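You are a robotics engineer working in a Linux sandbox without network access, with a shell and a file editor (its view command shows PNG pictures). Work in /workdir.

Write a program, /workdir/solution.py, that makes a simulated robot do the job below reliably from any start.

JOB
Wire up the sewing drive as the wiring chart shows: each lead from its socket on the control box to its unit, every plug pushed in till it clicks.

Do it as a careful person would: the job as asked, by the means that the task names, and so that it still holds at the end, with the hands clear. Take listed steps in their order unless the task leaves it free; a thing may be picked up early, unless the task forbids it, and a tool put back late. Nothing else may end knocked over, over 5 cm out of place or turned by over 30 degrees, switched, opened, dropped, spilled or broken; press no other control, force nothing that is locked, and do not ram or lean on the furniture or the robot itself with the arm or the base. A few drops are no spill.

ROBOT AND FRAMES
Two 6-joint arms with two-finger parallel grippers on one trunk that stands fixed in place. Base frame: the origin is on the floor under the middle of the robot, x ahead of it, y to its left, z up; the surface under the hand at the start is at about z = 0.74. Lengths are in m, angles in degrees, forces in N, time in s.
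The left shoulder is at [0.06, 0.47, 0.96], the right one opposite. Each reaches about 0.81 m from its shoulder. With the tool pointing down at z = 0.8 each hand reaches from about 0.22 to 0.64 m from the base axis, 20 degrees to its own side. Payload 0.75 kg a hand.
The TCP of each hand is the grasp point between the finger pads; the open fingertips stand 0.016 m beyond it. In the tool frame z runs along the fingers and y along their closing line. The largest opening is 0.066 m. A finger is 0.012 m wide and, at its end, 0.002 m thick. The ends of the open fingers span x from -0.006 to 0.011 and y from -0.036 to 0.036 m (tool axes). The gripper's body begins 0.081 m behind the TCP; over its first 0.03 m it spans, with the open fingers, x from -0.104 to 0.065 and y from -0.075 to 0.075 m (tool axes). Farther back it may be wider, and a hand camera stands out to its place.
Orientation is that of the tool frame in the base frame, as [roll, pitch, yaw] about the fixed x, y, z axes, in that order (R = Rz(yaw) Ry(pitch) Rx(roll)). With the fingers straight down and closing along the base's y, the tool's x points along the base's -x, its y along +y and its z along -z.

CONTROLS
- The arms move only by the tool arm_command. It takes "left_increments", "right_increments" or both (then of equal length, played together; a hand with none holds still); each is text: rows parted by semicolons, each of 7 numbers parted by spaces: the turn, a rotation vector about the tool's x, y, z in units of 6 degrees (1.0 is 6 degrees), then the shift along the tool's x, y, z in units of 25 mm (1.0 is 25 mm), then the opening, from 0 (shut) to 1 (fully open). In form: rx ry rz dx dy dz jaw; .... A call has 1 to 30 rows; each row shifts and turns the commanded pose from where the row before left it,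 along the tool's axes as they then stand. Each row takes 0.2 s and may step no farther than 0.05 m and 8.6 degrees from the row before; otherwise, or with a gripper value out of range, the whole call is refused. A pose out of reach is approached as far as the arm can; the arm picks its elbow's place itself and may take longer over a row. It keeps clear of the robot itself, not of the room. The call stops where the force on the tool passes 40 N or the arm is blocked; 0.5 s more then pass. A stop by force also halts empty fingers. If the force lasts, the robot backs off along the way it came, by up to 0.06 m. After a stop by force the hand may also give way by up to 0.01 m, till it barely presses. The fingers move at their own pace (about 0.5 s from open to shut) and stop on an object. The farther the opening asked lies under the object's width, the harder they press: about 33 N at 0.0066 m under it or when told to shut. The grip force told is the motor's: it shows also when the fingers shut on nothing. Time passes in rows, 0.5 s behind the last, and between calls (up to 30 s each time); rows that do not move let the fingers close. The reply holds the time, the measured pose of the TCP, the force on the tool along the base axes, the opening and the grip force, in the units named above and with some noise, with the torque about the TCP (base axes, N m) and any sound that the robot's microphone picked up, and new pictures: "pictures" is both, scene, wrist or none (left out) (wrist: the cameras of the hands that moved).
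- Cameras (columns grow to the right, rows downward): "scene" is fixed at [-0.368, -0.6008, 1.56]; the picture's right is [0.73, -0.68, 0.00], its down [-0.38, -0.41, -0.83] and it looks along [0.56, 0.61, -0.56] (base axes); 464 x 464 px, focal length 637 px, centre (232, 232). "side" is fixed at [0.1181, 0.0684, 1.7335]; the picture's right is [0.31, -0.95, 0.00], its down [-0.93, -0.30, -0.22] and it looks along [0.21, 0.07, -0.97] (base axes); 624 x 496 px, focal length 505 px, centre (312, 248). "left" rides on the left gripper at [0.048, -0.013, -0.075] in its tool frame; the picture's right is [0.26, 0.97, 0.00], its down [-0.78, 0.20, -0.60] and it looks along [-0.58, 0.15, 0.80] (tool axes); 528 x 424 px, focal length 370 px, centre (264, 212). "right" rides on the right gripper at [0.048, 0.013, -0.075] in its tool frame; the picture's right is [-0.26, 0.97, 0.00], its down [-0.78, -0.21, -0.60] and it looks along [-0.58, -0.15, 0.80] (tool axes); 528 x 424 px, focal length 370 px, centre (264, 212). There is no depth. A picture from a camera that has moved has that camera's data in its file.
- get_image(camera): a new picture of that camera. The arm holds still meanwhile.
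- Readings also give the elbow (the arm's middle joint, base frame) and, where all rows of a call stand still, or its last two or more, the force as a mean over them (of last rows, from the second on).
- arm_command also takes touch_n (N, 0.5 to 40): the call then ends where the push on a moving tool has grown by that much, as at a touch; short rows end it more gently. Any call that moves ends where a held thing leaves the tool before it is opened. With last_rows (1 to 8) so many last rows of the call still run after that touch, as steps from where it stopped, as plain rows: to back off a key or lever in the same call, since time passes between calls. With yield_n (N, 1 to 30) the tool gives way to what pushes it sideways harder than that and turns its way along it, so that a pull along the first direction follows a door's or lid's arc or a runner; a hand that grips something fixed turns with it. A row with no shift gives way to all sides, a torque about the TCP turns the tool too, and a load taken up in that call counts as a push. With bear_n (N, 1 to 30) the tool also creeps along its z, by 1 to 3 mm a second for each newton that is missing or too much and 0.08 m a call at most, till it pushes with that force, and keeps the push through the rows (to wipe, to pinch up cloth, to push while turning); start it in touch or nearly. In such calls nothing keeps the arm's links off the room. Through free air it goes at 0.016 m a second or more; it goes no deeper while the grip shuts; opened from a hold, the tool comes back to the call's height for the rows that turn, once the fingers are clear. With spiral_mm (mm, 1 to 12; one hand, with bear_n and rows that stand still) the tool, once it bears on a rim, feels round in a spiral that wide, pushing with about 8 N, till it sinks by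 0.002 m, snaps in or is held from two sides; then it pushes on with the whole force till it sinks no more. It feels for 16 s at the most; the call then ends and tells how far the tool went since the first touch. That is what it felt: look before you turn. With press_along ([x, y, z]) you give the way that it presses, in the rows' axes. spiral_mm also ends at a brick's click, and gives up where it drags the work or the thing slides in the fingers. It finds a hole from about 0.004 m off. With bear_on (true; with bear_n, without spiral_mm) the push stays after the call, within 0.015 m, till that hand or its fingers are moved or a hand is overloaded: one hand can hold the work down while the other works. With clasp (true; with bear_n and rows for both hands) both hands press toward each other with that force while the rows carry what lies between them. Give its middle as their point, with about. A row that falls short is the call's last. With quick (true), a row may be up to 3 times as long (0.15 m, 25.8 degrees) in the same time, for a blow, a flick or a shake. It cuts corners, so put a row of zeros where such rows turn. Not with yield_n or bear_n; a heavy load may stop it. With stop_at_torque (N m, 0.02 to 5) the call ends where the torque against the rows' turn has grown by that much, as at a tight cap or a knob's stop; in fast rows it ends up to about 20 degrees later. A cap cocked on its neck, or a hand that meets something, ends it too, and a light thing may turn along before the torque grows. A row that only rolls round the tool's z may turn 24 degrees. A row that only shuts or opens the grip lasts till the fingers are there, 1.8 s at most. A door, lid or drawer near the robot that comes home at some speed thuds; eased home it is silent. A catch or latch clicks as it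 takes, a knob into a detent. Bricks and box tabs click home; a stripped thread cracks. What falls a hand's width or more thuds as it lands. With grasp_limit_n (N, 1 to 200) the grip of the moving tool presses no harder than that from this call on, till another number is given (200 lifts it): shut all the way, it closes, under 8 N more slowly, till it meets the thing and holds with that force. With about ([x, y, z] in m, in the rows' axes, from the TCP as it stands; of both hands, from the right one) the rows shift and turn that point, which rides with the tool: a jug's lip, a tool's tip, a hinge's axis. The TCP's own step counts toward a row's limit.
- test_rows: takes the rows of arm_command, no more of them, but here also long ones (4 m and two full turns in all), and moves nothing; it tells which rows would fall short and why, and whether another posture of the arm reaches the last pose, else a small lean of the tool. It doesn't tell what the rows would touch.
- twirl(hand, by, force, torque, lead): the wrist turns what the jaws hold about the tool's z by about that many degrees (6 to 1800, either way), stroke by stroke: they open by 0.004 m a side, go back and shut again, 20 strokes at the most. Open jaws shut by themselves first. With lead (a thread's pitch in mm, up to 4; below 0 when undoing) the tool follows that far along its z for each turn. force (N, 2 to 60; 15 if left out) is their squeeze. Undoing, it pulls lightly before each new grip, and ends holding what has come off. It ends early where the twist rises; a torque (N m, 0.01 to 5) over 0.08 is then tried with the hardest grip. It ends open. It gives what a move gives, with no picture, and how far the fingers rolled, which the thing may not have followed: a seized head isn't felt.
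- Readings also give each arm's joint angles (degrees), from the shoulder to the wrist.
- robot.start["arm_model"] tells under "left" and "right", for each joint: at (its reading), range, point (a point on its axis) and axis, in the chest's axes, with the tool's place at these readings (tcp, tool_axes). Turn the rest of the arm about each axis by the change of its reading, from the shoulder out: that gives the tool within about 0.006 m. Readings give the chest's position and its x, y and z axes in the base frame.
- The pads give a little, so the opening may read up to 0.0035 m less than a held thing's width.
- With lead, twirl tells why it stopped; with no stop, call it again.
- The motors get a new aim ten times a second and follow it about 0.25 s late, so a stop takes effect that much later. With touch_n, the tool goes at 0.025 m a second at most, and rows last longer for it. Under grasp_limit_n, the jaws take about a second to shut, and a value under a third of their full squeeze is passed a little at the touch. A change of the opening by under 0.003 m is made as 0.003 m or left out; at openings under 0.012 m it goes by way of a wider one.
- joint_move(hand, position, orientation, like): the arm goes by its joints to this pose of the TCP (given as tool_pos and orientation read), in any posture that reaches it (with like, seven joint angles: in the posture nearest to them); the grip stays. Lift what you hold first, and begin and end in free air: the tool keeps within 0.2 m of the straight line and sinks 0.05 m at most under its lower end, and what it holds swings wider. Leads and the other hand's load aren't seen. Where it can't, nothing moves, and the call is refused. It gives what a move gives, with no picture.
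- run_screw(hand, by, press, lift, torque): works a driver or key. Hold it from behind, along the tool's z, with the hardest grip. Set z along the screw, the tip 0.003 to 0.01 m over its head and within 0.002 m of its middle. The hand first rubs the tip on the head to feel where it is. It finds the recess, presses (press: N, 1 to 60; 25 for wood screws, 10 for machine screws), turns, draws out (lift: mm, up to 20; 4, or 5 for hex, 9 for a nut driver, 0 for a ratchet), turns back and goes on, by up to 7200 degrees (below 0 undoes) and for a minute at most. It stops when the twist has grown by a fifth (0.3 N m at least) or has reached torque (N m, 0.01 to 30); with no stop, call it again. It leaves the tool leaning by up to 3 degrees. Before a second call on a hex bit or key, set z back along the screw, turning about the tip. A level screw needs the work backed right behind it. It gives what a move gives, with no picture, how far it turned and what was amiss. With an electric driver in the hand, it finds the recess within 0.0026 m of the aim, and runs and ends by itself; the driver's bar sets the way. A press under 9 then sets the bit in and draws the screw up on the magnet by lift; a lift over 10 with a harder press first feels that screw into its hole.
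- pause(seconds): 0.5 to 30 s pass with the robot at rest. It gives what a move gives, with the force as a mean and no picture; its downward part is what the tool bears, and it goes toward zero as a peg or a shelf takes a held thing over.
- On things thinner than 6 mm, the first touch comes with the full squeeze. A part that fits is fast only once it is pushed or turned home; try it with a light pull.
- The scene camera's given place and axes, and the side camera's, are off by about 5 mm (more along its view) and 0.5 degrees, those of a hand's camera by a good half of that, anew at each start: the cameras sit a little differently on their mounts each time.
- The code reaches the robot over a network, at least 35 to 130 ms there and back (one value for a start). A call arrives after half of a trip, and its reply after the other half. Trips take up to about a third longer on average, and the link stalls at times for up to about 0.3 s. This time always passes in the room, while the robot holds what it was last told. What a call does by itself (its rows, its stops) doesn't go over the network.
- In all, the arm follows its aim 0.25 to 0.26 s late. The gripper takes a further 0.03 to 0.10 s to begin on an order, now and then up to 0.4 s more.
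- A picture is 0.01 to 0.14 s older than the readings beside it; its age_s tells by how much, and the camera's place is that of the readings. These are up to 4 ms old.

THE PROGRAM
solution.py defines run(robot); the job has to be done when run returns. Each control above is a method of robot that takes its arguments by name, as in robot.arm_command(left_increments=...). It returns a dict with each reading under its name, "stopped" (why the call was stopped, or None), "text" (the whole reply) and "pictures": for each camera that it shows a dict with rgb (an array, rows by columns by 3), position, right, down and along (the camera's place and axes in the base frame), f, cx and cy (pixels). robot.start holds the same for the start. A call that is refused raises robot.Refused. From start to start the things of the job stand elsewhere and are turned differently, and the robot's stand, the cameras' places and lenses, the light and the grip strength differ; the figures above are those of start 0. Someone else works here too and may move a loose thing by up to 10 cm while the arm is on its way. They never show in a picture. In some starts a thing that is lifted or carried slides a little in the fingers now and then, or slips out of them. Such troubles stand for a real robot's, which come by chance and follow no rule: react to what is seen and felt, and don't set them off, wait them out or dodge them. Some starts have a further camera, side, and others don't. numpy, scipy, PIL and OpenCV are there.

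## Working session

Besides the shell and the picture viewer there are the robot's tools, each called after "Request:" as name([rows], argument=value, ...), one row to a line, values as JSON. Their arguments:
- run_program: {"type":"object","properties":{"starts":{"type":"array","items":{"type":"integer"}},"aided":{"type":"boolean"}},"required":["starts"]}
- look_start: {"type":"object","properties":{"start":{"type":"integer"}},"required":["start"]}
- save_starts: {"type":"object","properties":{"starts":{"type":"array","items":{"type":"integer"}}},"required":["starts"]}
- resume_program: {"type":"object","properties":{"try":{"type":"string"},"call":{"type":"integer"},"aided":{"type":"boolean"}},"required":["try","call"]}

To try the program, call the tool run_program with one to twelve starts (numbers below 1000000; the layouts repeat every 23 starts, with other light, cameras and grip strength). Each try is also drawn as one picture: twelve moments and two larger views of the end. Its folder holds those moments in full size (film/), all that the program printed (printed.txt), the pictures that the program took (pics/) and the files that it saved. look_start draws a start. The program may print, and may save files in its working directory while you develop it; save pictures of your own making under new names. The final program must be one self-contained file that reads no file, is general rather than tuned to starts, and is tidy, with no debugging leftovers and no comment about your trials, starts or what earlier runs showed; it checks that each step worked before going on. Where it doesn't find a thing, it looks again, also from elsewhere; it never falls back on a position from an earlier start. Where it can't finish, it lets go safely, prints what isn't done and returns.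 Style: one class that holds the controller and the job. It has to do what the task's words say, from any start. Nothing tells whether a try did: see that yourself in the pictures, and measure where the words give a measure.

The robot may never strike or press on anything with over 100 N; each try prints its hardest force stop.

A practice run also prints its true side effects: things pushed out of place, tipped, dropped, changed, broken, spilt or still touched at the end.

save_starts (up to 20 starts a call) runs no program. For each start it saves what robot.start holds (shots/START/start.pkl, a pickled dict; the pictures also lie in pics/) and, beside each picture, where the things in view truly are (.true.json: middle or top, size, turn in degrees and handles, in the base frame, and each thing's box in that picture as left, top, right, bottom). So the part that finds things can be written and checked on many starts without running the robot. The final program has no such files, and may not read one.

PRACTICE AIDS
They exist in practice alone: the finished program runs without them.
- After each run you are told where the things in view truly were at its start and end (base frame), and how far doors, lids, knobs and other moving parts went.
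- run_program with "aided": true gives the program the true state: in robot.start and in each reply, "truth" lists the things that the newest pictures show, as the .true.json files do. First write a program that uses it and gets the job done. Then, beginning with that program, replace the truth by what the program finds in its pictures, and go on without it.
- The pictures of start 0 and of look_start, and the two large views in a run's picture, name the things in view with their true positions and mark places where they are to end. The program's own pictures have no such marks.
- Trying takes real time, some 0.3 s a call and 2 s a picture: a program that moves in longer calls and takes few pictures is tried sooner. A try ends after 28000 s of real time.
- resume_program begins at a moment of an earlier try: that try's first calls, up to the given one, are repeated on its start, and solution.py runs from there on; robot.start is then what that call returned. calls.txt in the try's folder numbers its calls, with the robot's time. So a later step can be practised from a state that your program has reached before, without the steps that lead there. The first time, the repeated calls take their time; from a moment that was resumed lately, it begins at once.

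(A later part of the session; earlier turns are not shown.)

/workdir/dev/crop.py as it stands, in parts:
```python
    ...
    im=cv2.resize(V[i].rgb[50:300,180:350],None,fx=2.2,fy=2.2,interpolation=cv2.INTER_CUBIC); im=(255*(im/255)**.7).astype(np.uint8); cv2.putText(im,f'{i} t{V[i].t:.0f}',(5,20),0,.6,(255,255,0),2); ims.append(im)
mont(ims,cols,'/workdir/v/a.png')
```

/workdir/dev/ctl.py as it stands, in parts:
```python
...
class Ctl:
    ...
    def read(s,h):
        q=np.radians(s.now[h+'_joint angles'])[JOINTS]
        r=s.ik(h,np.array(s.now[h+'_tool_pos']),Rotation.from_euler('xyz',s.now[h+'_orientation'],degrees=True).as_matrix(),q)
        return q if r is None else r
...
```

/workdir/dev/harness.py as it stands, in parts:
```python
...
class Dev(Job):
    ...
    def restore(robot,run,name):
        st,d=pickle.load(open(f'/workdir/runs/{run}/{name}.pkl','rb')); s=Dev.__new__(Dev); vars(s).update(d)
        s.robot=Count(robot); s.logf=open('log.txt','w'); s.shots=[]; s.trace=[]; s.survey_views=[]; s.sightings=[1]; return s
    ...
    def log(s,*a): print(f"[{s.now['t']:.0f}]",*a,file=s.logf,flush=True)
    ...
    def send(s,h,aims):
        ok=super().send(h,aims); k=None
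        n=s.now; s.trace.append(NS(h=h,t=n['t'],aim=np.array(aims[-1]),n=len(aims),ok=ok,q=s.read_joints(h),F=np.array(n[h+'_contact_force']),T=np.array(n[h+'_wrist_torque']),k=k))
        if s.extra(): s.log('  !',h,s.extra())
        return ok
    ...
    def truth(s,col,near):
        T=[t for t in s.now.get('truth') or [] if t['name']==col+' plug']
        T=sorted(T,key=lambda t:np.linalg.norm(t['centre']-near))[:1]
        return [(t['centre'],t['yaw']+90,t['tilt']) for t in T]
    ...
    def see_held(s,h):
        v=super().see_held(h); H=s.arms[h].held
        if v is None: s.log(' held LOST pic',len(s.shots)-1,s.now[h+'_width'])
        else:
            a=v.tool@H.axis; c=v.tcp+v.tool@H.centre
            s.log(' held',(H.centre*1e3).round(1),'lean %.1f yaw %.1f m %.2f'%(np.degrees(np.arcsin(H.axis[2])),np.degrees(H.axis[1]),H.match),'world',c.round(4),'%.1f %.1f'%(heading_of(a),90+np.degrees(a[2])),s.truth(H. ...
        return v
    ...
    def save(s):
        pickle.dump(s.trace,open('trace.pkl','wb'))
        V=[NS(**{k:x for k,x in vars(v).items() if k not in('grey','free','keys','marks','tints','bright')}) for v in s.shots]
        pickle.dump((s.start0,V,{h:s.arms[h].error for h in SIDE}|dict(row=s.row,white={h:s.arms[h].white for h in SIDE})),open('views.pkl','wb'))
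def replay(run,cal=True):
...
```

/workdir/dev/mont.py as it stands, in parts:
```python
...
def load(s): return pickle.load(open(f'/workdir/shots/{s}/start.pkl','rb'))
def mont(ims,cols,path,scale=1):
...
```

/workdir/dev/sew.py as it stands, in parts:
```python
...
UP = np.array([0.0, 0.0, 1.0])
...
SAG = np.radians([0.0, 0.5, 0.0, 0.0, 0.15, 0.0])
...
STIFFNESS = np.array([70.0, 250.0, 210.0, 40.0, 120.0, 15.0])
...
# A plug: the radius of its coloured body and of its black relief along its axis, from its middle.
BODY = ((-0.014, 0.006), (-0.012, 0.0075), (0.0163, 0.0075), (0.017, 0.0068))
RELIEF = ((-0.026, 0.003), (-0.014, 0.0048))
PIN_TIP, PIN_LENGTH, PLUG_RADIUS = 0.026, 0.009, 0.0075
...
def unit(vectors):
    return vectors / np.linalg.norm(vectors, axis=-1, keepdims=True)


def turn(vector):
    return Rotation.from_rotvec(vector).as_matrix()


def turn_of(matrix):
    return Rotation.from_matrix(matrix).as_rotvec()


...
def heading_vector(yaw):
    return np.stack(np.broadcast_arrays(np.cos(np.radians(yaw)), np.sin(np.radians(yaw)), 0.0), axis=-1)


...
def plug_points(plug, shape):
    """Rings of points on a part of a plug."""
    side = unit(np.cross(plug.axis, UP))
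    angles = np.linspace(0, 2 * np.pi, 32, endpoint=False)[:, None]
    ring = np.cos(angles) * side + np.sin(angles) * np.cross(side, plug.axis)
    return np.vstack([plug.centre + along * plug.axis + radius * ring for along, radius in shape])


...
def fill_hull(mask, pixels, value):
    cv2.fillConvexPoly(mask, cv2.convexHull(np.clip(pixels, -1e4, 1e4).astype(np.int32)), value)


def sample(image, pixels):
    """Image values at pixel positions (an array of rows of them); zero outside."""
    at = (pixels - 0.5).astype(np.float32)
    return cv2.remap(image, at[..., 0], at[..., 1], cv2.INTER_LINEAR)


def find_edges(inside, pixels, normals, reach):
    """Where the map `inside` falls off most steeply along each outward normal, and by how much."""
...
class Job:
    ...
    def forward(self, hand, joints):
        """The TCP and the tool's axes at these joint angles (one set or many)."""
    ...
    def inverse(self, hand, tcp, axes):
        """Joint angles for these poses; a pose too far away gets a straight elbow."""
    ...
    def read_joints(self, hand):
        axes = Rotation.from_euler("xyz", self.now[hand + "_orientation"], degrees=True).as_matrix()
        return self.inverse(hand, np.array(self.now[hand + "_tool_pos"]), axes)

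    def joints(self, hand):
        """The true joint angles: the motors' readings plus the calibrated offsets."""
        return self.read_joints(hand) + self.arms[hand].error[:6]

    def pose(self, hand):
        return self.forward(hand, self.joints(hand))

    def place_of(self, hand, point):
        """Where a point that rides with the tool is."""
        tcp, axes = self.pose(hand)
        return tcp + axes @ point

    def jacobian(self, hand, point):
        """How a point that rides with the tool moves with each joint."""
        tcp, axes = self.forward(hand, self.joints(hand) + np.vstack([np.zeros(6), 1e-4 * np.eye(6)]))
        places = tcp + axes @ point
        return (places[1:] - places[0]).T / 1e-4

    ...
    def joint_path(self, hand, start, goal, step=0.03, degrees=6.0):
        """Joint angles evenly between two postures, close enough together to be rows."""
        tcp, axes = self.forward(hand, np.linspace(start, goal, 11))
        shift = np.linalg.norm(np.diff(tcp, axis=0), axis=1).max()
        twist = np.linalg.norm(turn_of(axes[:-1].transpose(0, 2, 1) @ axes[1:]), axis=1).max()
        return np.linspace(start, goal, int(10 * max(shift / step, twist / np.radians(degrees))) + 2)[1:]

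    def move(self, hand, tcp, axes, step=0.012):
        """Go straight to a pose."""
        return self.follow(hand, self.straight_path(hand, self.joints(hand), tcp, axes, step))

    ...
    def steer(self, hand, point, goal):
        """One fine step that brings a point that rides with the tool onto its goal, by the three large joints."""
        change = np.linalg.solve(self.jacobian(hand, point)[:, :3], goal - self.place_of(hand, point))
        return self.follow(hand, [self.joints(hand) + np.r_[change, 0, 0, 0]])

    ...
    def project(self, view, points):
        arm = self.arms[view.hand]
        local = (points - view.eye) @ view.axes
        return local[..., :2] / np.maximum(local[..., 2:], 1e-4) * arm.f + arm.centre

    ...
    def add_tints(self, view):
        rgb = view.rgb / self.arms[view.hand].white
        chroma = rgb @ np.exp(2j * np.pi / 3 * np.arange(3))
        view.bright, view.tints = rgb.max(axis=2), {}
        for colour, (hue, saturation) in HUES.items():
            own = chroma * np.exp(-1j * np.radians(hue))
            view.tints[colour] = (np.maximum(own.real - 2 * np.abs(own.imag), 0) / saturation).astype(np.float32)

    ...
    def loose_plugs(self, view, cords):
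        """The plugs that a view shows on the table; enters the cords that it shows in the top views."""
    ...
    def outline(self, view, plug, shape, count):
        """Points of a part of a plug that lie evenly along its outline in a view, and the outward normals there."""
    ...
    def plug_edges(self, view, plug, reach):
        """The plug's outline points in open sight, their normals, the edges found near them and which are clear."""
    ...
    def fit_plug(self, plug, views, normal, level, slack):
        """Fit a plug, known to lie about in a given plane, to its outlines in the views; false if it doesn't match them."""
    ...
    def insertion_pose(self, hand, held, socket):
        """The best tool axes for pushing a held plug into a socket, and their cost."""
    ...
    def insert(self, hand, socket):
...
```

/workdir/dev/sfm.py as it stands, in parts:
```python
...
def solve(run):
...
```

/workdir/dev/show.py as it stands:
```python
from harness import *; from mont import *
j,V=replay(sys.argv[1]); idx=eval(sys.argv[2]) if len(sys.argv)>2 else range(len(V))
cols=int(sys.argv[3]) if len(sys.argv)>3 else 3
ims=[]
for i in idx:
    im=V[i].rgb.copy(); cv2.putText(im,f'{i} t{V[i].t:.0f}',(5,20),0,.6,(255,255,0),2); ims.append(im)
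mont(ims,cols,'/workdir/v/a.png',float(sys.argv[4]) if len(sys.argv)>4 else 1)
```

```bash
cd /workdir; awk '$2>613 && $2<618' runs/020_start0/calls.txt; awk '$2>815 && $2<819' runs/020_start0/calls.txt; du -sh runs; df -h . | tail -1
cat > dev/ex2.py <<'E'
from harness import *
def setup(robot,cp,centre,lean,yaw,col,h='left',run='020_start0'):
    j=Dev.restore(robot,run,cp); j.now=robot.start; T=pickle.load(open(f'/workdir/runs/{run}/trace.pkl','rb')); a=j.arms[h]
    a.aim=[t for t in T if t.h==h and t.t<=j.now['t']+.01][-1].aim; a.jaw=0.
    l=np.radians(lean); a.held=NS(colour=col,centre=np.array(centre)/1e3,axis=unit(np.array([-np.cos(l),np.radians(yaw),np.sin(l)])))
    return j
def push(j,h,name,bias=0.,dyaw=0.,dpitch=0.,off=(0,0),wig=None,step=2.,pics=(),gain=1.,n=22):
    arm=j.arms[h]; k=j.sockets[name]; R=turn(UP*np.radians(j.row[2])); inward=R[:,0]; hole=k.place+R@np.r_[0,off]*1e-3
    j.see_held(h)
    tip=arm.held.centre+PIN_TIP*arm.held.axis
    axes=turn(R@np.radians([0,-dpitch,dyaw]))@j.insertion_pose(h,arm.held,k)[0]
    q=j.inverse(h,hole-.013*inward-axes@tip,axes); q[3:]=j.inverse(h,hole+.004*inward-axes@tip,axes)[3:]; pre=j.forward(h,q)[1]
    j.move(h,hole-.013*inward-pre@tip,pre,.004)
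    def rd(tag):
        p,a=j.pose(h); n=j.now; T=j.truth(arm.held.colour,hole)
        j.log(tag,((p+a@tip-hole)@R*1e3).round(1),np.degrees(turn_of(a@axes.T)).round(1),n[h+'_contact_force'],*(T[0] if T else []))
    for depth in (-0.008, -0.004, -0.001, 0.0015, 0.0035):
        j.steer(h,tip,hole+depth*inward)
        if depth > -0.002 and depth - (j.place_of(h, tip) - hole) @ inward > 0.0012: break
    rd('in')
    outward=unit((hole-arm.shoulder)*[1,1,0]); f=step*unit(inward+bias*outward)
    for i in range(n):
        miss=j.place_of(h,tip)-hole; aside=miss-(miss@inward)*inward
        ax=axes if wig is None else turn(R@np.radians(wig(i)))@axes
        on=j.inverse(h,hole+miss-gain*aside-ax@tip,ax)
        ok=j.send(h,[arm.aim+on-j.joints(h)+f@j.jacobian(h,tip)/STIFFNESS]); snap='snap' in j.now['text']
        if i%2 or snap: rd(str(i))
        if i in pics: H=NS(**vars(arm.held)); j.see_held(h); arm.held=H
        if snap or not ok or np.linalg.norm(j.now[h+'_contact_force'])>37: break
    j.send(h,j.joint_path(h,arm.aim,j.read_joints(h)-SAG,.015)); rd('relaxed'); j.see_held(h)
E
cat > solution.py <<'E'
import sys,os
sys.path.insert(0,'/workdir/dev')
from ex2 import *
def run(robot):
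    j=setup(robot,'s9',(3.3,-1.1,14.6),21.6,.6,'yellow')
    try: push(j,'left','TREADLE',pics=(5,9,13))
    finally: j.save()
E
```

```text
534 613.4 s arm_command
535 614.6 s arm_command
536 614.6 s get_image
537 615.4 s arm_command
538 616.2 s arm_command
539 616.9 s arm_command
540 617.7 s arm_command
688 816.1 s arm_command
689 817.3 s arm_command
690 817.5 s get_image
691 818.2 s arm_command
1.4G	runs
/dev/vda        252G  3.0G   79G   4% /
```

Request:
resume_program(try="020_start0", call=536, aided=true)

```text
start 0: the program ran to its end; ended at 635 s after 29 calls; force stops 0; side effects: sd yellow a is still touched; picture: runs/021_start0/film.png
truly, at the start (base frame, m): red lead middle [0.286, 0.145, 0.743]; red plug middle [0.375, 0.224, 0.747], turned -73.0 degrees; red plug middle [0.404, 0.128, 0.747], turned -73.0 degrees; yellow lead middle [0.297, 0.316, 0.743]; yellow plug middle [0.38, 0.402, 0.747], turned -69.0 degrees; yellow plug middle [0.416, 0.309, 0.747], turned -69.0 degrees; green lead middle [0.281, -0.197, 0.743]; green plug middle [0.344, -0.095, 0.747], turned -57.0 degrees; green plug middle [0.399, -0.179, 0.747], turned -57.0 degrees; purple lead middle [0.341, -0.034, 0.743]; purple plug middle [0.403, 0.063, 0.747], turned -53.0 degrees; purple plug middle [0.463, -0.016, 0.747], turned -53.0 degrees; wiring chart middle [0.674, 0.103, 0.873], turned -88.0 degrees; keeper nut middle [0.404, 0.477, 0.749], turned -90.0 degrees; guide roller middle [0.254, 0.487, 0.747], turned -90.0 degrees; keeper plate middle [0.325, 0.513, 0.744], turned -90.0 degrees
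truly, at the end (base frame, m): red lead middle [0.39, 0.225, 0.763]; red plug middle [0.482, 0.349, 0.782], turned -87.0 degrees; red plug middle [0.482, 0.121, 0.781], turned -91.0 degrees; yellow lead middle [0.385, 0.189, 0.764]; yellow plug middle [0.478, 0.26, 0.784], turned -90.0 degrees; yellow plug middle [0.483, 0.079, 0.782], turned -90.0 degrees; green lead middle [0.375, 0.022, 0.753]; green plug middle [0.455, 0.136, 0.748], turned -80.0 degrees; green plug middle [0.482, -0.06, 0.781], turned -90.0 degrees; purple lead middle [0.386, -0.041, 0.758]; purple plug middle [0.482, 0.037, 0.781], turned -90.0 degrees; purple plug middle [0.482, -0.149, 0.781], turned -91.0 degrees; keeper nut middle [0.404, 0.477, 0.749], turned -90.0 degrees; wiring chart middle [0.674, 0.103, 0.873], turned -88.0 degrees; arm handle middle [0.469, 0.533, 0.771], turned -90.0 degrees; keeper nut middle [0.404, 0.533, 0.749], turned -90.0 degrees
```

```bash
cd /workdir; cut -c1-220 runs/$(ls runs | tail -1)/log.txt
```

```text
[615]  held [ 3.3 -1.1 14.7] lean 21.5 yaw 0.6 m 0.97 world [0.4461 0.2643 0.7818] 1.3 89.5 [([0.445, 0.26, 0.783], 0.0, 91)] pic 0
[620] in [ 1.7  0.4 -0.7] [1.  1.1 0. ] [-8.0, 3.7, 2.1] [0.474, 0.26, 0.782] 0.0 90
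[622] 1 [ 4.3  0.4 -1.7] [ 0.  -0.   0.1] [-3.2, -2.5, 3.2] [0.476, 0.26, 0.781] -1.0 92
[623] 3 [ 4.3  0.5 -1.6] [ 0.2 -0.  -0.3] [-5.7, -1.6, -3.4] [0.476, 0.26, 0.781] -1.0 92
[624] 5 [ 4.3  0.5 -1.4] [-0.3  0.1  0.3] [-7.3, -2.9, -7.0] [0.476, 0.26, 0.781] 0.0 92
[624]  held [ 3.2 -1.1 14.8] lean 21.0 yaw 0.4 m 0.95 world [0.4773 0.2649 0.7805] 0.8 90.4 [([0.476, 0.26, 0.781], 0.0, 92)] pic 1
[626] 7 [ 5.3  0.6 -0.2] [ 0.1 -0.2  0.1] [-10.4, -4.7, -9.7] [0.477, 0.26, 0.782] -1.0 90
[628] 9 [5.7 0.6 0.7] [ 0.3 -0.2 -0.2] [-13.1, -3.6, -10.4] [0.477, 0.261, 0.783] -1.0 88
[628]  held [ 3.5 -1.1 15. ] lean 24.6 yaw -0.1 m 0.95 world [0.4786 0.2653 0.782 ] -0.1 86.9 [([0.477, 0.261, 0.783], -1.0, 88)] pic 2
[629] 11 [6.4 0.7 0.9] [-0.3  0.   0.5] [-19.3, -2.0, -8.3] [0.478, 0.26, 0.783] 0.0 87
[631] 13 [7.2 0.6 1.7] [-0.2 -0.1  0.1] [-27.9, 1.0, -3.7] [0.478, 0.26, 0.784] 0.0 86
[631]  held [ 3.8 -1.1 15. ] lean 27.0 yaw 0.0 m 0.95 world [0.4797 0.265  0.7828] 0.5 84.5 [([0.478, 0.26, 0.784], 0.0, 86)] pic 3
[632] 15 [7.6 0.4 2. ] [ 0.1 -0.1 -0.2] [-35.4, 3.1, -1.5] [0.478, 0.26, 0.784] 0.0 85
[635] relaxed [9.  0.4 2.5] [-0.  -0.1  0.1] [-0.4, -0.6, 1.8] [0.478, 0.26, 0.784] 0.0 84
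[635]  held [ 6.2 -1.1 14.2] lean 28.2 yaw 0.2 m 0.97 world [0.4793 0.2651 0.7837] 0.6 83.4 [([0.478, 0.26, 0.784], 0.0, 84)] pic 4
```

```bash
cd /workdir; python3 - <<'E'
s=open('dev/ex2.py').read()
old=s[s.index("    q=j.inverse(h,hole-.013"):s.index("    def rd(tag)")]
new='''    q=j.inverse(h,hole+.004*inward-axes@tip,axes)
    for _ in range(3):
        t,a=j.forward(h,q+np.vstack([np.zeros(6),1e-4*np.eye(6)[:3]])); P=t+a@tip
        q[:3]+=np.linalg.solve((P[1:]-P[0]).T/1e-4,hole-.013*inward-P[0])
    j.move(h,*j.forward(h,q),.004)
'''
s=s.replace(old,new).replace("    rd('in')\n","    rd('in'); axes=j.pose(h)[1]\n")
open('dev/ex2.py','w').write(s)
E
sed -i "s/pics=(5,9,13)/off=(0.3,-1.6),pics=(3,7)/" solution.py
```

```text
(no output)
```

Request:
resume_program(try="020_start0", call=536, aided=true)

```text
start 0: the program ran to its end; ended at 633 s after 26 calls; force stops 0; side effects: sd yellow a is still touched; picture: runs/022_start0/film.png
truly, at the start (base frame, m): red lead middle [0.286, 0.145, 0.743]; red plug middle [0.375, 0.224, 0.747], turned -73.0 degrees; red plug middle [0.404, 0.128, 0.747], turned -73.0 degrees; yellow lead middle [0.297, 0.316, 0.743]; yellow plug middle [0.38, 0.402, 0.747], turned -69.0 degrees; yellow plug middle [0.416, 0.309, 0.747], turned -69.0 degrees; green lead middle [0.281, -0.197, 0.743]; green plug middle [0.344, -0.095, 0.747], turned -57.0 degrees; green plug middle [0.399, -0.179, 0.747], turned -57.0 degrees; purple lead middle [0.341, -0.034, 0.743]; purple plug middle [0.403, 0.063, 0.747], turned -53.0 degrees; purple plug middle [0.463, -0.016, 0.747], turned -53.0 degrees; wiring chart middle [0.674, 0.103, 0.873], turned -88.0 degrees; keeper nut middle [0.404, 0.477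, 0.749], turned -90.0 degrees; guide roller middle [0.254, 0.487, 0.747], turned -90.0 degrees; keeper plate middle [0.325, 0.513, 0.744], turned -90.0 degrees
truly, at the end (base frame, m): red lead middle [0.39, 0.225, 0.763]; red plug middle [0.482, 0.349, 0.782], turned -87.0 degrees; red plug middle [0.482, 0.121, 0.781], turned -91.0 degrees; yellow lead middle [0.387, 0.189, 0.763]; yellow plug middle [0.482, 0.26, 0.783], turned -90.0 degrees; yellow plug middle [0.483, 0.079, 0.782], turned -90.0 degrees; green lead middle [0.375, 0.022, 0.753]; green plug middle [0.455, 0.136, 0.748], turned -80.0 degrees; green plug middle [0.482, -0.06, 0.781], turned -90.0 degrees; purple lead middle [0.386, -0.041, 0.758]; purple plug middle [0.482, 0.037, 0.781], turned -90.0 degrees; purple plug middle [0.482, -0.149, 0.781], turned -91.0 degrees; keeper nut middle [0.404, 0.477, 0.749], turned -90.0 degrees; wiring chart middle [0.674, 0.103, 0.873], turned -88.0 degrees; arm handle middle [0.469, 0.533, 0.771], turned -90.0 degrees; keeper nut middle [0.404, 0.533, 0.749], turned -90.0 degrees
```

```bash
cd /workdir; cut -c1-220 runs/$(ls runs | tail -1)/log.txt
```

```text
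[615]  held [ 3.3 -1.1 14.7] lean 21.4 yaw 0.6 m 0.95 world [0.4461 0.2642 0.7819] 1.3 89.6 [([0.445, 0.26, 0.783], 0.0, 91)] pic 0
[620] in [ 2.   0.3 -0.4] [0.5 0.6 0.3] [-8.0, 4.1, 4.2] [0.474, 0.26, 0.781] -1.0 92
[622] 1 [ 3.   0.2 -0.1] [ 0.1 -0.2 -0.1] [-10.8, 3.1, 2.7] [0.475, 0.26, 0.781] -1.0 93
[623] 3 [ 3.8  0.2 -0.2] [0.  0.1 0. ] [-11.0, 2.0, 0.6] [0.476, 0.26, 0.781] -1.0 92
[623]  held [ 3.1 -1.1 15.3] lean 19.6 yaw 0.4 m 0.98 world [0.4769 0.2649 0.7798] 0.7 91.1 [([0.476, 0.26, 0.781], -1.0, 92)] pic 1
[625] 5 [ 4.9  0.4 -0. ] [ 0.  -0.2 -0.1] [-18.2, 4.0, 0.1] [0.477, 0.26, 0.781] -1.0 93
[626] 7 [ 5.6  0.3 -0.1] [0. 0. 0.] [-16.4, 0.1, -1.5] [0.478, 0.26, 0.781] -1.0 92
[626]  held [ 3.2 -1.1 15.2] lean 19.8 yaw 0.4 m 0.95 world [0.4789 0.2651 0.7797] 0.7 91.0 [([0.478, 0.26, 0.781], -1.0, 92)] pic 2
[628] 9 [ 5.9  0.2 -0.1] [ 0.1  0.  -0.3] [-23.9, 0.6, -2.7] [0.478, 0.26, 0.781] -1.0 92
[629] 11 [6.7 0.5 0.1] [ 0.1 -0.1 -0.2] [-29.5, 3.5, -2.8] [0.478, 0.26, 0.781] -1.0 92
[631] 13 [7.5 0.4 0.7] [ 0.1  0.  -0.1] [-33.1, 3.2, -1.4] [0.479, 0.26, 0.782] -1.0 91
[632]   ! left ['heard: snap']
[632] 14 [11.2  0.2  2.6] [-0.2 -0.4 -0.1] [-33.2, 3.7, -3.1] [0.482, 0.26, 0.783] 0.0 87
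[633] relaxed [11.   0.1  2.4] [-0.4 -0.4  0.3] [-1.6, 0.6, 2.0] [0.482, 0.26, 0.783] 0.0 87
[633]  held [ 3.9 -1.1 15.1] lean 24.8 yaw 0.1 m 0.93 world [0.4837 0.2649 0.782 ] 1.0 86.3 [([0.482, 0.26, 0.783], 0.0, 87)] pic 3
```

```bash
cd /workdir; sed -i "s/off=(0.3,-1.6),pics=(3,7)/off=(0.3,-1.6),step=1.3,n=30,wig=lambda i:[3*(-1)**(i\/\/2),0,1.5*(-1)**((i+1)\/\/2)] if i>9 else [0,0,0]/" solution.py; cat solution.py
```

```text
import sys,os
sys.path.insert(0,'/workdir/dev')
from ex2 import *
def run(robot):
    j=setup(robot,'s9',(3.3,-1.1,14.6),21.6,.6,'yellow')
    try: push(j,'left','TREADLE',off=(0.3,-1.6),step=1.3,n=30,wig=lambda i:[3*(-1)**(i//2),0,1.5*(-1)**((i+1)//2)] if i>9 else [0,0,0])
    finally: j.save()
```

Request:
resume_program(try="020_start0", call=536, aided=true)

```text
start 0: the program ran to its end; ended at 633 s after 24 calls; force stops 0; side effects: sd yellow a is still touched; picture: runs/023_start0/film.png
truly, at the start (base frame, m): red lead middle [0.286, 0.145, 0.743]; red plug middle [0.375, 0.224, 0.747], turned -73.0 degrees; red plug middle [0.404, 0.128, 0.747], turned -73.0 degrees; yellow lead middle [0.297, 0.316, 0.743]; yellow plug middle [0.38, 0.402, 0.747], turned -69.0 degrees; yellow plug middle [0.416, 0.309, 0.747], turned -69.0 degrees; green lead middle [0.281, -0.197, 0.743]; green plug middle [0.344, -0.095, 0.747], turned -57.0 degrees; green plug middle [0.399, -0.179, 0.747], turned -57.0 degrees; purple lead middle [0.341, -0.034, 0.743]; purple plug middle [0.403, 0.063, 0.747], turned -53.0 degrees; purple plug middle [0.463, -0.016, 0.747], turned -53.0 degrees; wiring chart middle [0.674, 0.103, 0.873], turned -88.0 degrees; keeper nut middle [0.404, 0.477, 0.749], turned -90.0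 degrees; guide roller middle [0.254, 0.487, 0.747], turned -90.0 degrees; keeper plate middle [0.325, 0.513, 0.744], turned -90.0 degrees
truly, at the end (base frame, m): red lead middle [0.39, 0.225, 0.762]; red plug middle [0.482, 0.349, 0.782], turned -87.0 degrees; red plug middle [0.482, 0.121, 0.781], turned -91.0 degrees; yellow lead middle [0.387, 0.19, 0.762]; yellow plug middle [0.483, 0.261, 0.782], turned -92.0 degrees; yellow plug middle [0.483, 0.079, 0.782], turned -90.0 degrees; green lead middle [0.375, 0.022, 0.753]; green plug middle [0.455, 0.136, 0.748], turned -80.0 degrees; green plug middle [0.482, -0.06, 0.781], turned -90.0 degrees; purple lead middle [0.386, -0.041, 0.758]; purple plug middle [0.482, 0.037, 0.781], turned -90.0 degrees; purple plug middle [0.482, -0.149, 0.781], turned -91.0 degrees; keeper nut middle [0.404, 0.477, 0.749], turned -90.0 degrees; wiring chart middle [0.674, 0.103, 0.873], turned -88.0 degrees; arm handle middle [0.469, 0.533, 0.771], turned -90.0 degrees; keeper nut middle [0.404, 0.533, 0.749], turned -90.0 degrees
```

```bash
cd /workdir; cut -c1-220 runs/$(ls runs | tail -1)/log.txt
```

```text
[615]  held [ 3.3 -1.1 14.7] lean 21.4 yaw 0.6 m 0.95 world [0.4462 0.2642 0.7819] 1.3 89.6 [([0.445, 0.26, 0.783], 0.0, 91)] pic 0
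[620] in [ 1.8  0.1 -0.2] [0.4 0.6 0.1] [-7.0, 3.7, 4.1] [0.474, 0.26, 0.781] -1.0 92
[621] 1 [ 3.   0.3 -0.4] [0.1 0.1 0. ] [-8.6, 1.3, 3.7] [0.475, 0.26, 0.781] -1.0 92
[623] 3 [ 3.8  0.2 -0.3] [ 0.  -0.1  0.1] [-10.2, 2.1, 1.4] [0.476, 0.26, 0.781] -1.0 92
[624] 5 [ 4.   0.2 -0.3] [ 0.2 -0.1 -0.3] [-11.9, 2.0, 0.7] [0.476, 0.26, 0.781] -1.0 92
[626] 7 [ 4.7  0.4 -0.1] [-0.3  0.1  0.3] [-12.7, 1.6, -0.3] [0.477, 0.26, 0.781] 0.0 92
[628] 9 [5.2 0.4 0.1] [ 0.1 -0.1 -0.3] [-18.4, 1.8, -0.5] [0.477, 0.26, 0.781] -1.0 92
[629] 11 [ 6.7  0.3 -1.5] [-3.  -0.1  0.6] [-11.6, -3.5, -2.3] [0.478, 0.26, 0.78] -1.0 95
[631] 13 [7.6 0.1 2.3] [ 3.   0.1 -0.7] [-22.2, 3.7, 1.5] [0.478, 0.26, 0.783] -1.0 87
[631]   ! left ['heard: snap']
[631] 14 [12.3 -0.6  0.6] [-1.7 -0.4 -2.5] [-13.8, -4.4, 3.1] [0.483, 0.261, 0.782] -2.0 90
[632] relaxed [11.7 -0.6  0.8] [-2.1 -0.2 -2.2] [-2.5, 2.3, -2.8] [0.483, 0.261, 0.782] -2.0 90
[632]  held [ 4.5 -1.2 14.4] lean 21.9 yaw 0.8 m 0.95 world [0.4833 0.2653 0.781 ] -1.1 89.2 [([0.483, 0.261, 0.782], -2.0, 90)] pic 1
```

```bash
cd /workdir
cd dev; cat > t.py <<'E'
from harness import *; from mont import *
import re
j,V=replay('020_start0'); ims=[]
for n,col,c,l in ((28,'red',(3.7,-1.1,12.7),20.5),(52,'purple',(5.2,-.1,11.3),22.3),(95,'yellow',(3.3,-1.1,14.6),21.6)):
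    v=V[n]; j.add_tints(v); l=np.radians(l)
    p=NS(colour=col,centre=v.tcp+v.tool@np.array(c)/1e3,axis=v.tool@[-np.cos(l),0,np.sin(l)])
    j.fit_plug(p,[v],v.tool[:,1],v.tcp@v.tool[:,1],.0005)
    S=4; x0,y0=205,50
    im=cv2.resize(v.rgb[y0:290,x0:325],None,fx=S,fy=S,interpolation=cv2.INTER_CUBIC); im=(255*(im/255)**.6).astype(np.uint8)
    pts,nr,e,cl=j.plug_edges(v,p,.001)
    for q in j.project(v,pts): cv2.circle(im,tuple(((q-[x0,y0])*S).astype(int)),1,(0,255,255),-1)
    for q in j.project(v,plug_points(p,((.026,.0025),))): cv2.circle(im,tuple(((q-[x0,y0])*S).astype(int)),1,(0,255,0),-1)
    ims.append(im)
mont(ims,3,'/workdir/v/a.png')
E
python3 t.py
```

```text
(no output)
```

View /workdir/v/a.png

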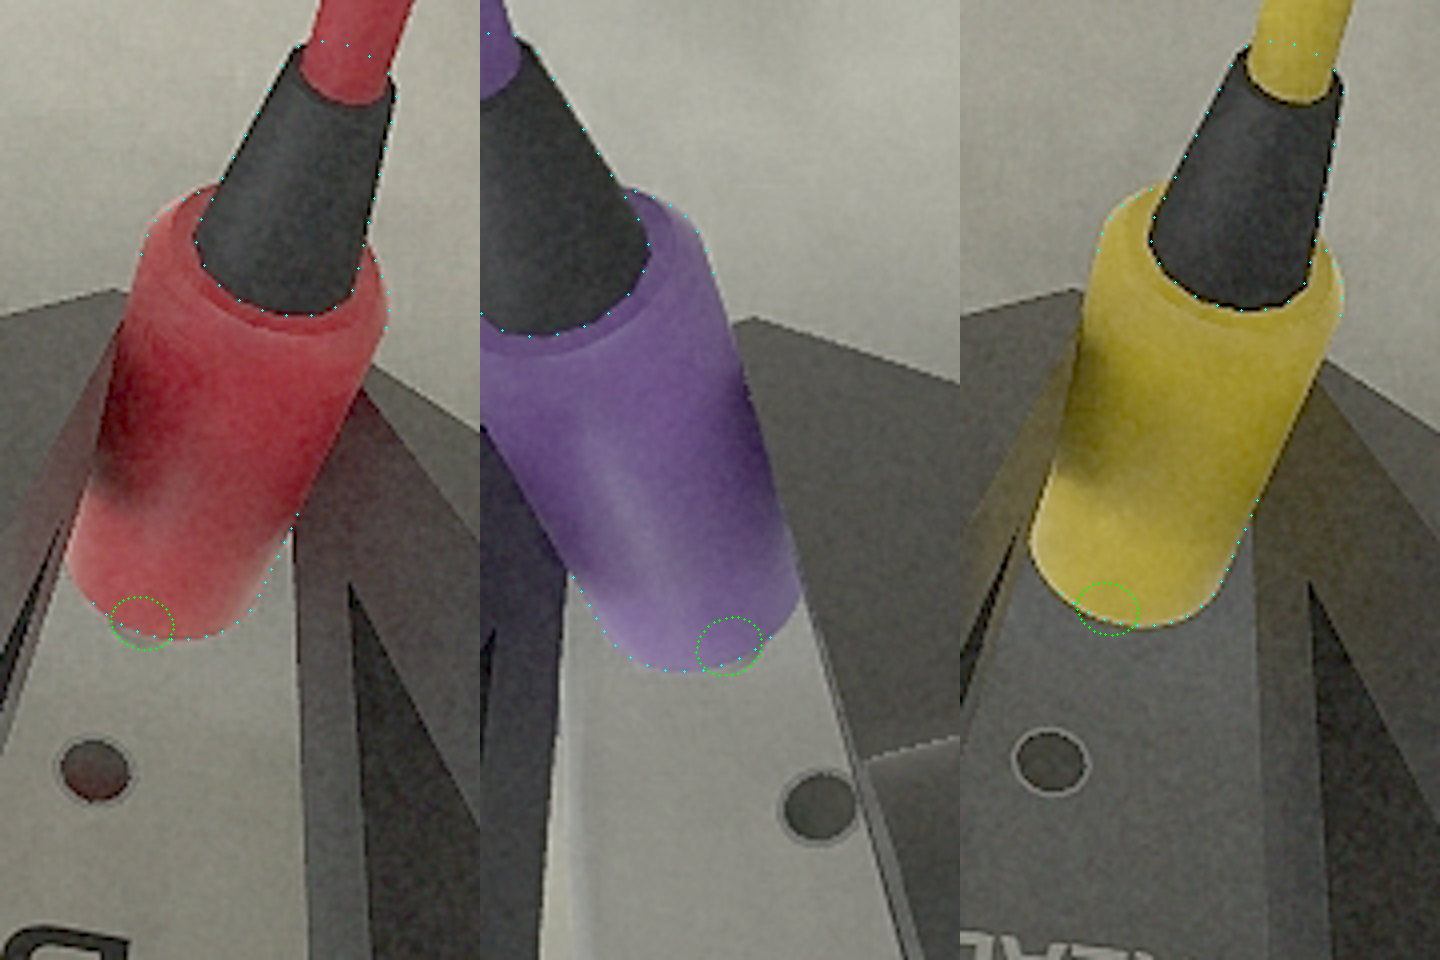

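```bash
cd /workdir/dev; cat > fshape.py <<'E'
from harness import *
import re
run='020_start0'; j,V=replay(run); L=open(f'/workdir/runs/{run}/log.txt').read().split('\n'); D=[]
num=r'[-\d.]+'
for l in L:
    if 'WORK' in l: col=l.split()[2]
    if ' held [' in l:
        n=int(l.split()[-1]); w=[float(x) for x in re.findall(num,l[l.index('world'):].replace('-0.0','0.0'))]
        if float(re.search(r'lean (\S+)',l)[1])>35 or n==96: continue
        a=heading_vector(w[3])*np.cos(np.radians(w[4]-90))+UP*np.radians(w[4]-90)
        D.append((V[n],NS(colour=col,centre=np.array(w[:3]),axis=unit(a)),w[7],w[9]-90,'hand'))
    if ' grasp ' in l: n0=int(l.split()[-1])
    if 'pick True' in l and n0!=128 and n0!=135:
        v=V[n0-1]; j.add_tints(v); c=np.array([float(x) for x in re.findall(num,l[l.index('fit'):])][:3])
        p=min(j.loose_plugs(v,j.cords),key=lambda p:np.linalg.norm(p.centre-c)); 
        for v in (V[n0-1],V[n0]): D.append((v,NS(**vars(p)),.7475,0,'table'))
E=[]
for v,p,z,t,kind in D:
    j.add_tints(v)
    j.fit_plug(p,[v],UP,p.centre[2],.002)
    parts=[]; free=v.free.copy(); P=[(BODY,v.tints[p.colour],90),(RELIEF,-v.bright,50)]; order=[1,0] if (v.eye-p.centre)@p.axis<RELIEF[1][0] else [0,1]
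    for k in order:
        sh,ins,c=P[k]; pts,nr=j.outline(v,p,sh,c); px=j.project(v,pts); e,s=find_edges(ins,px,nr,3); ok=(sample(free,px[None])[0]>0)&(s>.06)
        ok&=np.abs(((e-px)*nr).sum(1))<2.5
        parts.append((k,e[ok],nr[ok])); fill_hull(free,px+2*nr,0)
    E.append(parts)
def shapes(x): return ((x[0],x[1]),(x[2],x[3]),(x[4],x[5]),(.017,x[6])),((x[7],x[8]),(x[0],x[9]))
x0=np.array([-.014,.006,-.012,.0075,.0163,.0075,.0068,-.026,.003,.0048])
def one(i,x,d,prior=1):
    v,p,z,t,kind=D[i]; q=NS(centre=p.centre+d[:3]*1e-3,axis=unit(p.axis+np.radians(d[3])*UP+np.radians(d[4])*np.cross(UP,p.axis))); r=[]
    for k,e,nr in E[i]:
        px=j.project(v,plug_points(q,shapes(x)[k])); H=px[cv2.convexHull(px.astype(np.float32),returnPoints=False)[:,0]]; S=np.roll(H,-1,0)-H; N=unit(S[:,::-1]*[1,-1])
        r.append(((e[:,None]-H)*N).sum(2).max(1))
    r=np.concatenate(r); r=np.sign(r)*np.sqrt(np.log1p((r/.6)**2))*.6
    return np.r_[r,prior*(q.centre[2]-z)/.0005,prior*(np.degrees(q.axis[2])-t)/.6]
def res(y): x=x0+y[:10]*1e-3; return np.concatenate([one(i,x,y[10+5*i:15+5*i]) for i in range(len(D))]+[y[:10]/1.])
from scipy.sparse import lil_matrix
y=np.zeros(10+5*len(D)); n=[len(one(i,x0,np.zeros(5))) for i in range(len(D))]; S=lil_matrix((sum(n)+10,len(y)),dtype=int); S[:,:10]=1
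for i in range(len(D)): S[sum(n[:i]):sum(n[:i+1]),10+5*i:15+5*i]=1
y=least_squares(res,y+1e-2,jac_sparsity=S,diff_step=None,max_nfev=40).x; x=x0+y[:10]*1e-3; print((x*1e3).round(2))
for X in (x0,x):
    O={'hand':[],'table':[]}
    for i in range(len(D)):
        d=least_squares(lambda d:one(i,X,d,.03),y[10+5*i:15+5*i]).x; r=one(i,X,d); O[D[i][4]].append((r[-2]*.5,r[-1]*.6,r[:-2].std()))
    for k,o in O.items(): print(k,len(o),np.mean(o,0).round(2),np.std(o,0).round(2))
E
time python3 fshape.py
```

```text
[-13.17   6.16 -11.39   7.41  16.27   7.27   5.94 -25.11   2.94   4.89]
hand 21 [-0.61 -0.38   nan] [0.74 3.55  nan]
table 16 [-2.44 -2.7   0.3 ] [1.67 0.94 0.06]
hand 21 [-0.17  1.19   nan] [0.76 3.38  nan]
table 16 [-0.09 -0.17  0.28] [0.84 0.54 0.06]
numpy/_core/_methods.py:222: RuntimeWarning: Degrees of freedom <= 0 for slice
  ret = _var(a, axis=axis, dtype=dtype, out=out, ddof=ddof,
numpy/_core/_methods.py:180: RuntimeWarning: invalid value encountered in divide
  arrmean = um.true_divide(arrmean, div, out=arrmean,
numpy/_core/_methods.py:214: RuntimeWarning: invalid value encountered in scalar divide
  ret = ret.dtype.type(ret / rcount)

real	0m20.252s
user	0m16.688s
sys	0m0.829s
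```

```bash
cd /workdir/dev; python3 - <<'E'
s=open('fshape.py').read()
s=s.replace("    E.append(parts)","    E.append(parts)\n    if kind=='hand': print(v.n,v.width,[len(q[1]) for q in parts],round(p.centre[2]-z,4),round(np.degrees(p.axis[2])-t,1),end=' | ')")
open('t.py','w').write(s[:s.index('def shapes')])
E
python3 t.py
```

```text
27 0.0135 [44, 36] -0.001 -1.2 | 28 0.0135 [45, 37] -0.0006 -1.2 | 35 0.0135 [45, 35] -0.0004 -1.6 | 36 0.0135 [45, 35] -0.0008 -1.5 | 43 0.0137 [44, 34] -0.0001 -1.5 | 44 0.0135 [45, 34] -0.0011 -1.7 | 51 0.0135 [10, 2] -0.0007 1.2 | 52 0.0135 [45, 35] -0.0002 -1.2 | 59 0.0135 [43, 34] -0.0002 -1.9 | 60 0.0135 [0, 0] -0.0006 -1.0 | 73 0.0135 [21, 0] -0.0017 0.2 | 74 0.0135 [44, 32] -0.0004 -0.9 | 86 0.0137 [45, 36] -0.0003 -2.4 | 87 0.0137 [45, 35] -0.0007 -1.6 | 94 0.0135 [45, 35] -0.0006 -1.3 | 95 0.0135 [45, 38] -0.0006 -2.0 | 129 0.0137 [35, 25] -0.0013 0.3 | 136 0.0137 [38, 39] -0.0012 -0.7 | 137 0.0137 [44, 41] -0.0008 -1.7 | 138 0.0135 [44, 39] -0.0008 -1.6 | 139 0.0135 [44, 38] -0.0009 -1.0 | 
```

```bash
cd /workdir/dev; sed -i "s/\.replace('-0.0','0.0')//" fshape.py; python3 fshape.py
```

```text
[-13.18   6.15 -11.38   7.41  16.28   7.26   5.94 -25.1    2.94   4.89]
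hand 21 [-0.46 -1.64  0.34] [0.35 0.39 0.07]
table 16 [-2.44 -2.7   0.3 ] [1.67 0.94 0.06]
hand 21 [-0.02  0.09  0.31] [0.29 0.35 0.07]
table 16 [-0.07 -0.19  0.28] [0.83 0.54 0.06]
```

```bash
cd /workdir/dev; python3 - <<'E'
s=open('sew.py').read()
s=s.replace("BODY = ((-0.014, 0.006), (-0.012, 0.0075), (0.0163, 0.0075), (0.017, 0.0068))","BODY = ((-0.0132, 0.0062), (-0.0114, 0.0074), (0.0163, 0.00726), (0.017, 0.006))")
s=s.replace("RELIEF = ((-0.026, 0.003), (-0.014, 0.0048))","RELIEF = ((-0.0251, 0.003), (-0.0132, 0.0049))")
open('sew.py','w').write(s)
E
python3 show.py 020_start0 "[65,66,71,81,109,127]" 3 .9; python3 - <<'E'
from harness import *
j,V=replay('020_start0'); T=pickle.load(open('/workdir/runs/020_start0/trace.pkl','rb'))
for t in T:
    if 390<t.t<401: print('%.1f'%t.t,j.forward(t.h,t.q+j.arms[t.h].error[:6])[0],t.F)
E
```

```text
392.2 [ 0.418  -0.0247  0.8018] [  8.5 -10.9  -4.4]
393.5 [ 0.4322 -0.0354  0.7883] [-7.8 10.3  1.7]
394.2 [ 0.434  -0.0355  0.7796] [-7.1  8.9  2.2]
395.0 [ 0.4363 -0.0354  0.7744] [-7.6  9.8  3. ]
395.7 [ 0.438  -0.0368  0.7721] [-8.3 11.7  6. ]
396.5 [ 0.4383 -0.0375  0.7714] [-7.6 12.2 15.1]
397.4 [ 0.4345 -0.0382  0.7597] [ 0.6 -1.   1.4]
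398.8 [ 0.4391 -0.0319  0.7589] [ 1.7 -0.1  7.7]
400.9 [ 0.4043 -0.0205  0.8047] [ 5.  -6.8 -2.9]
```

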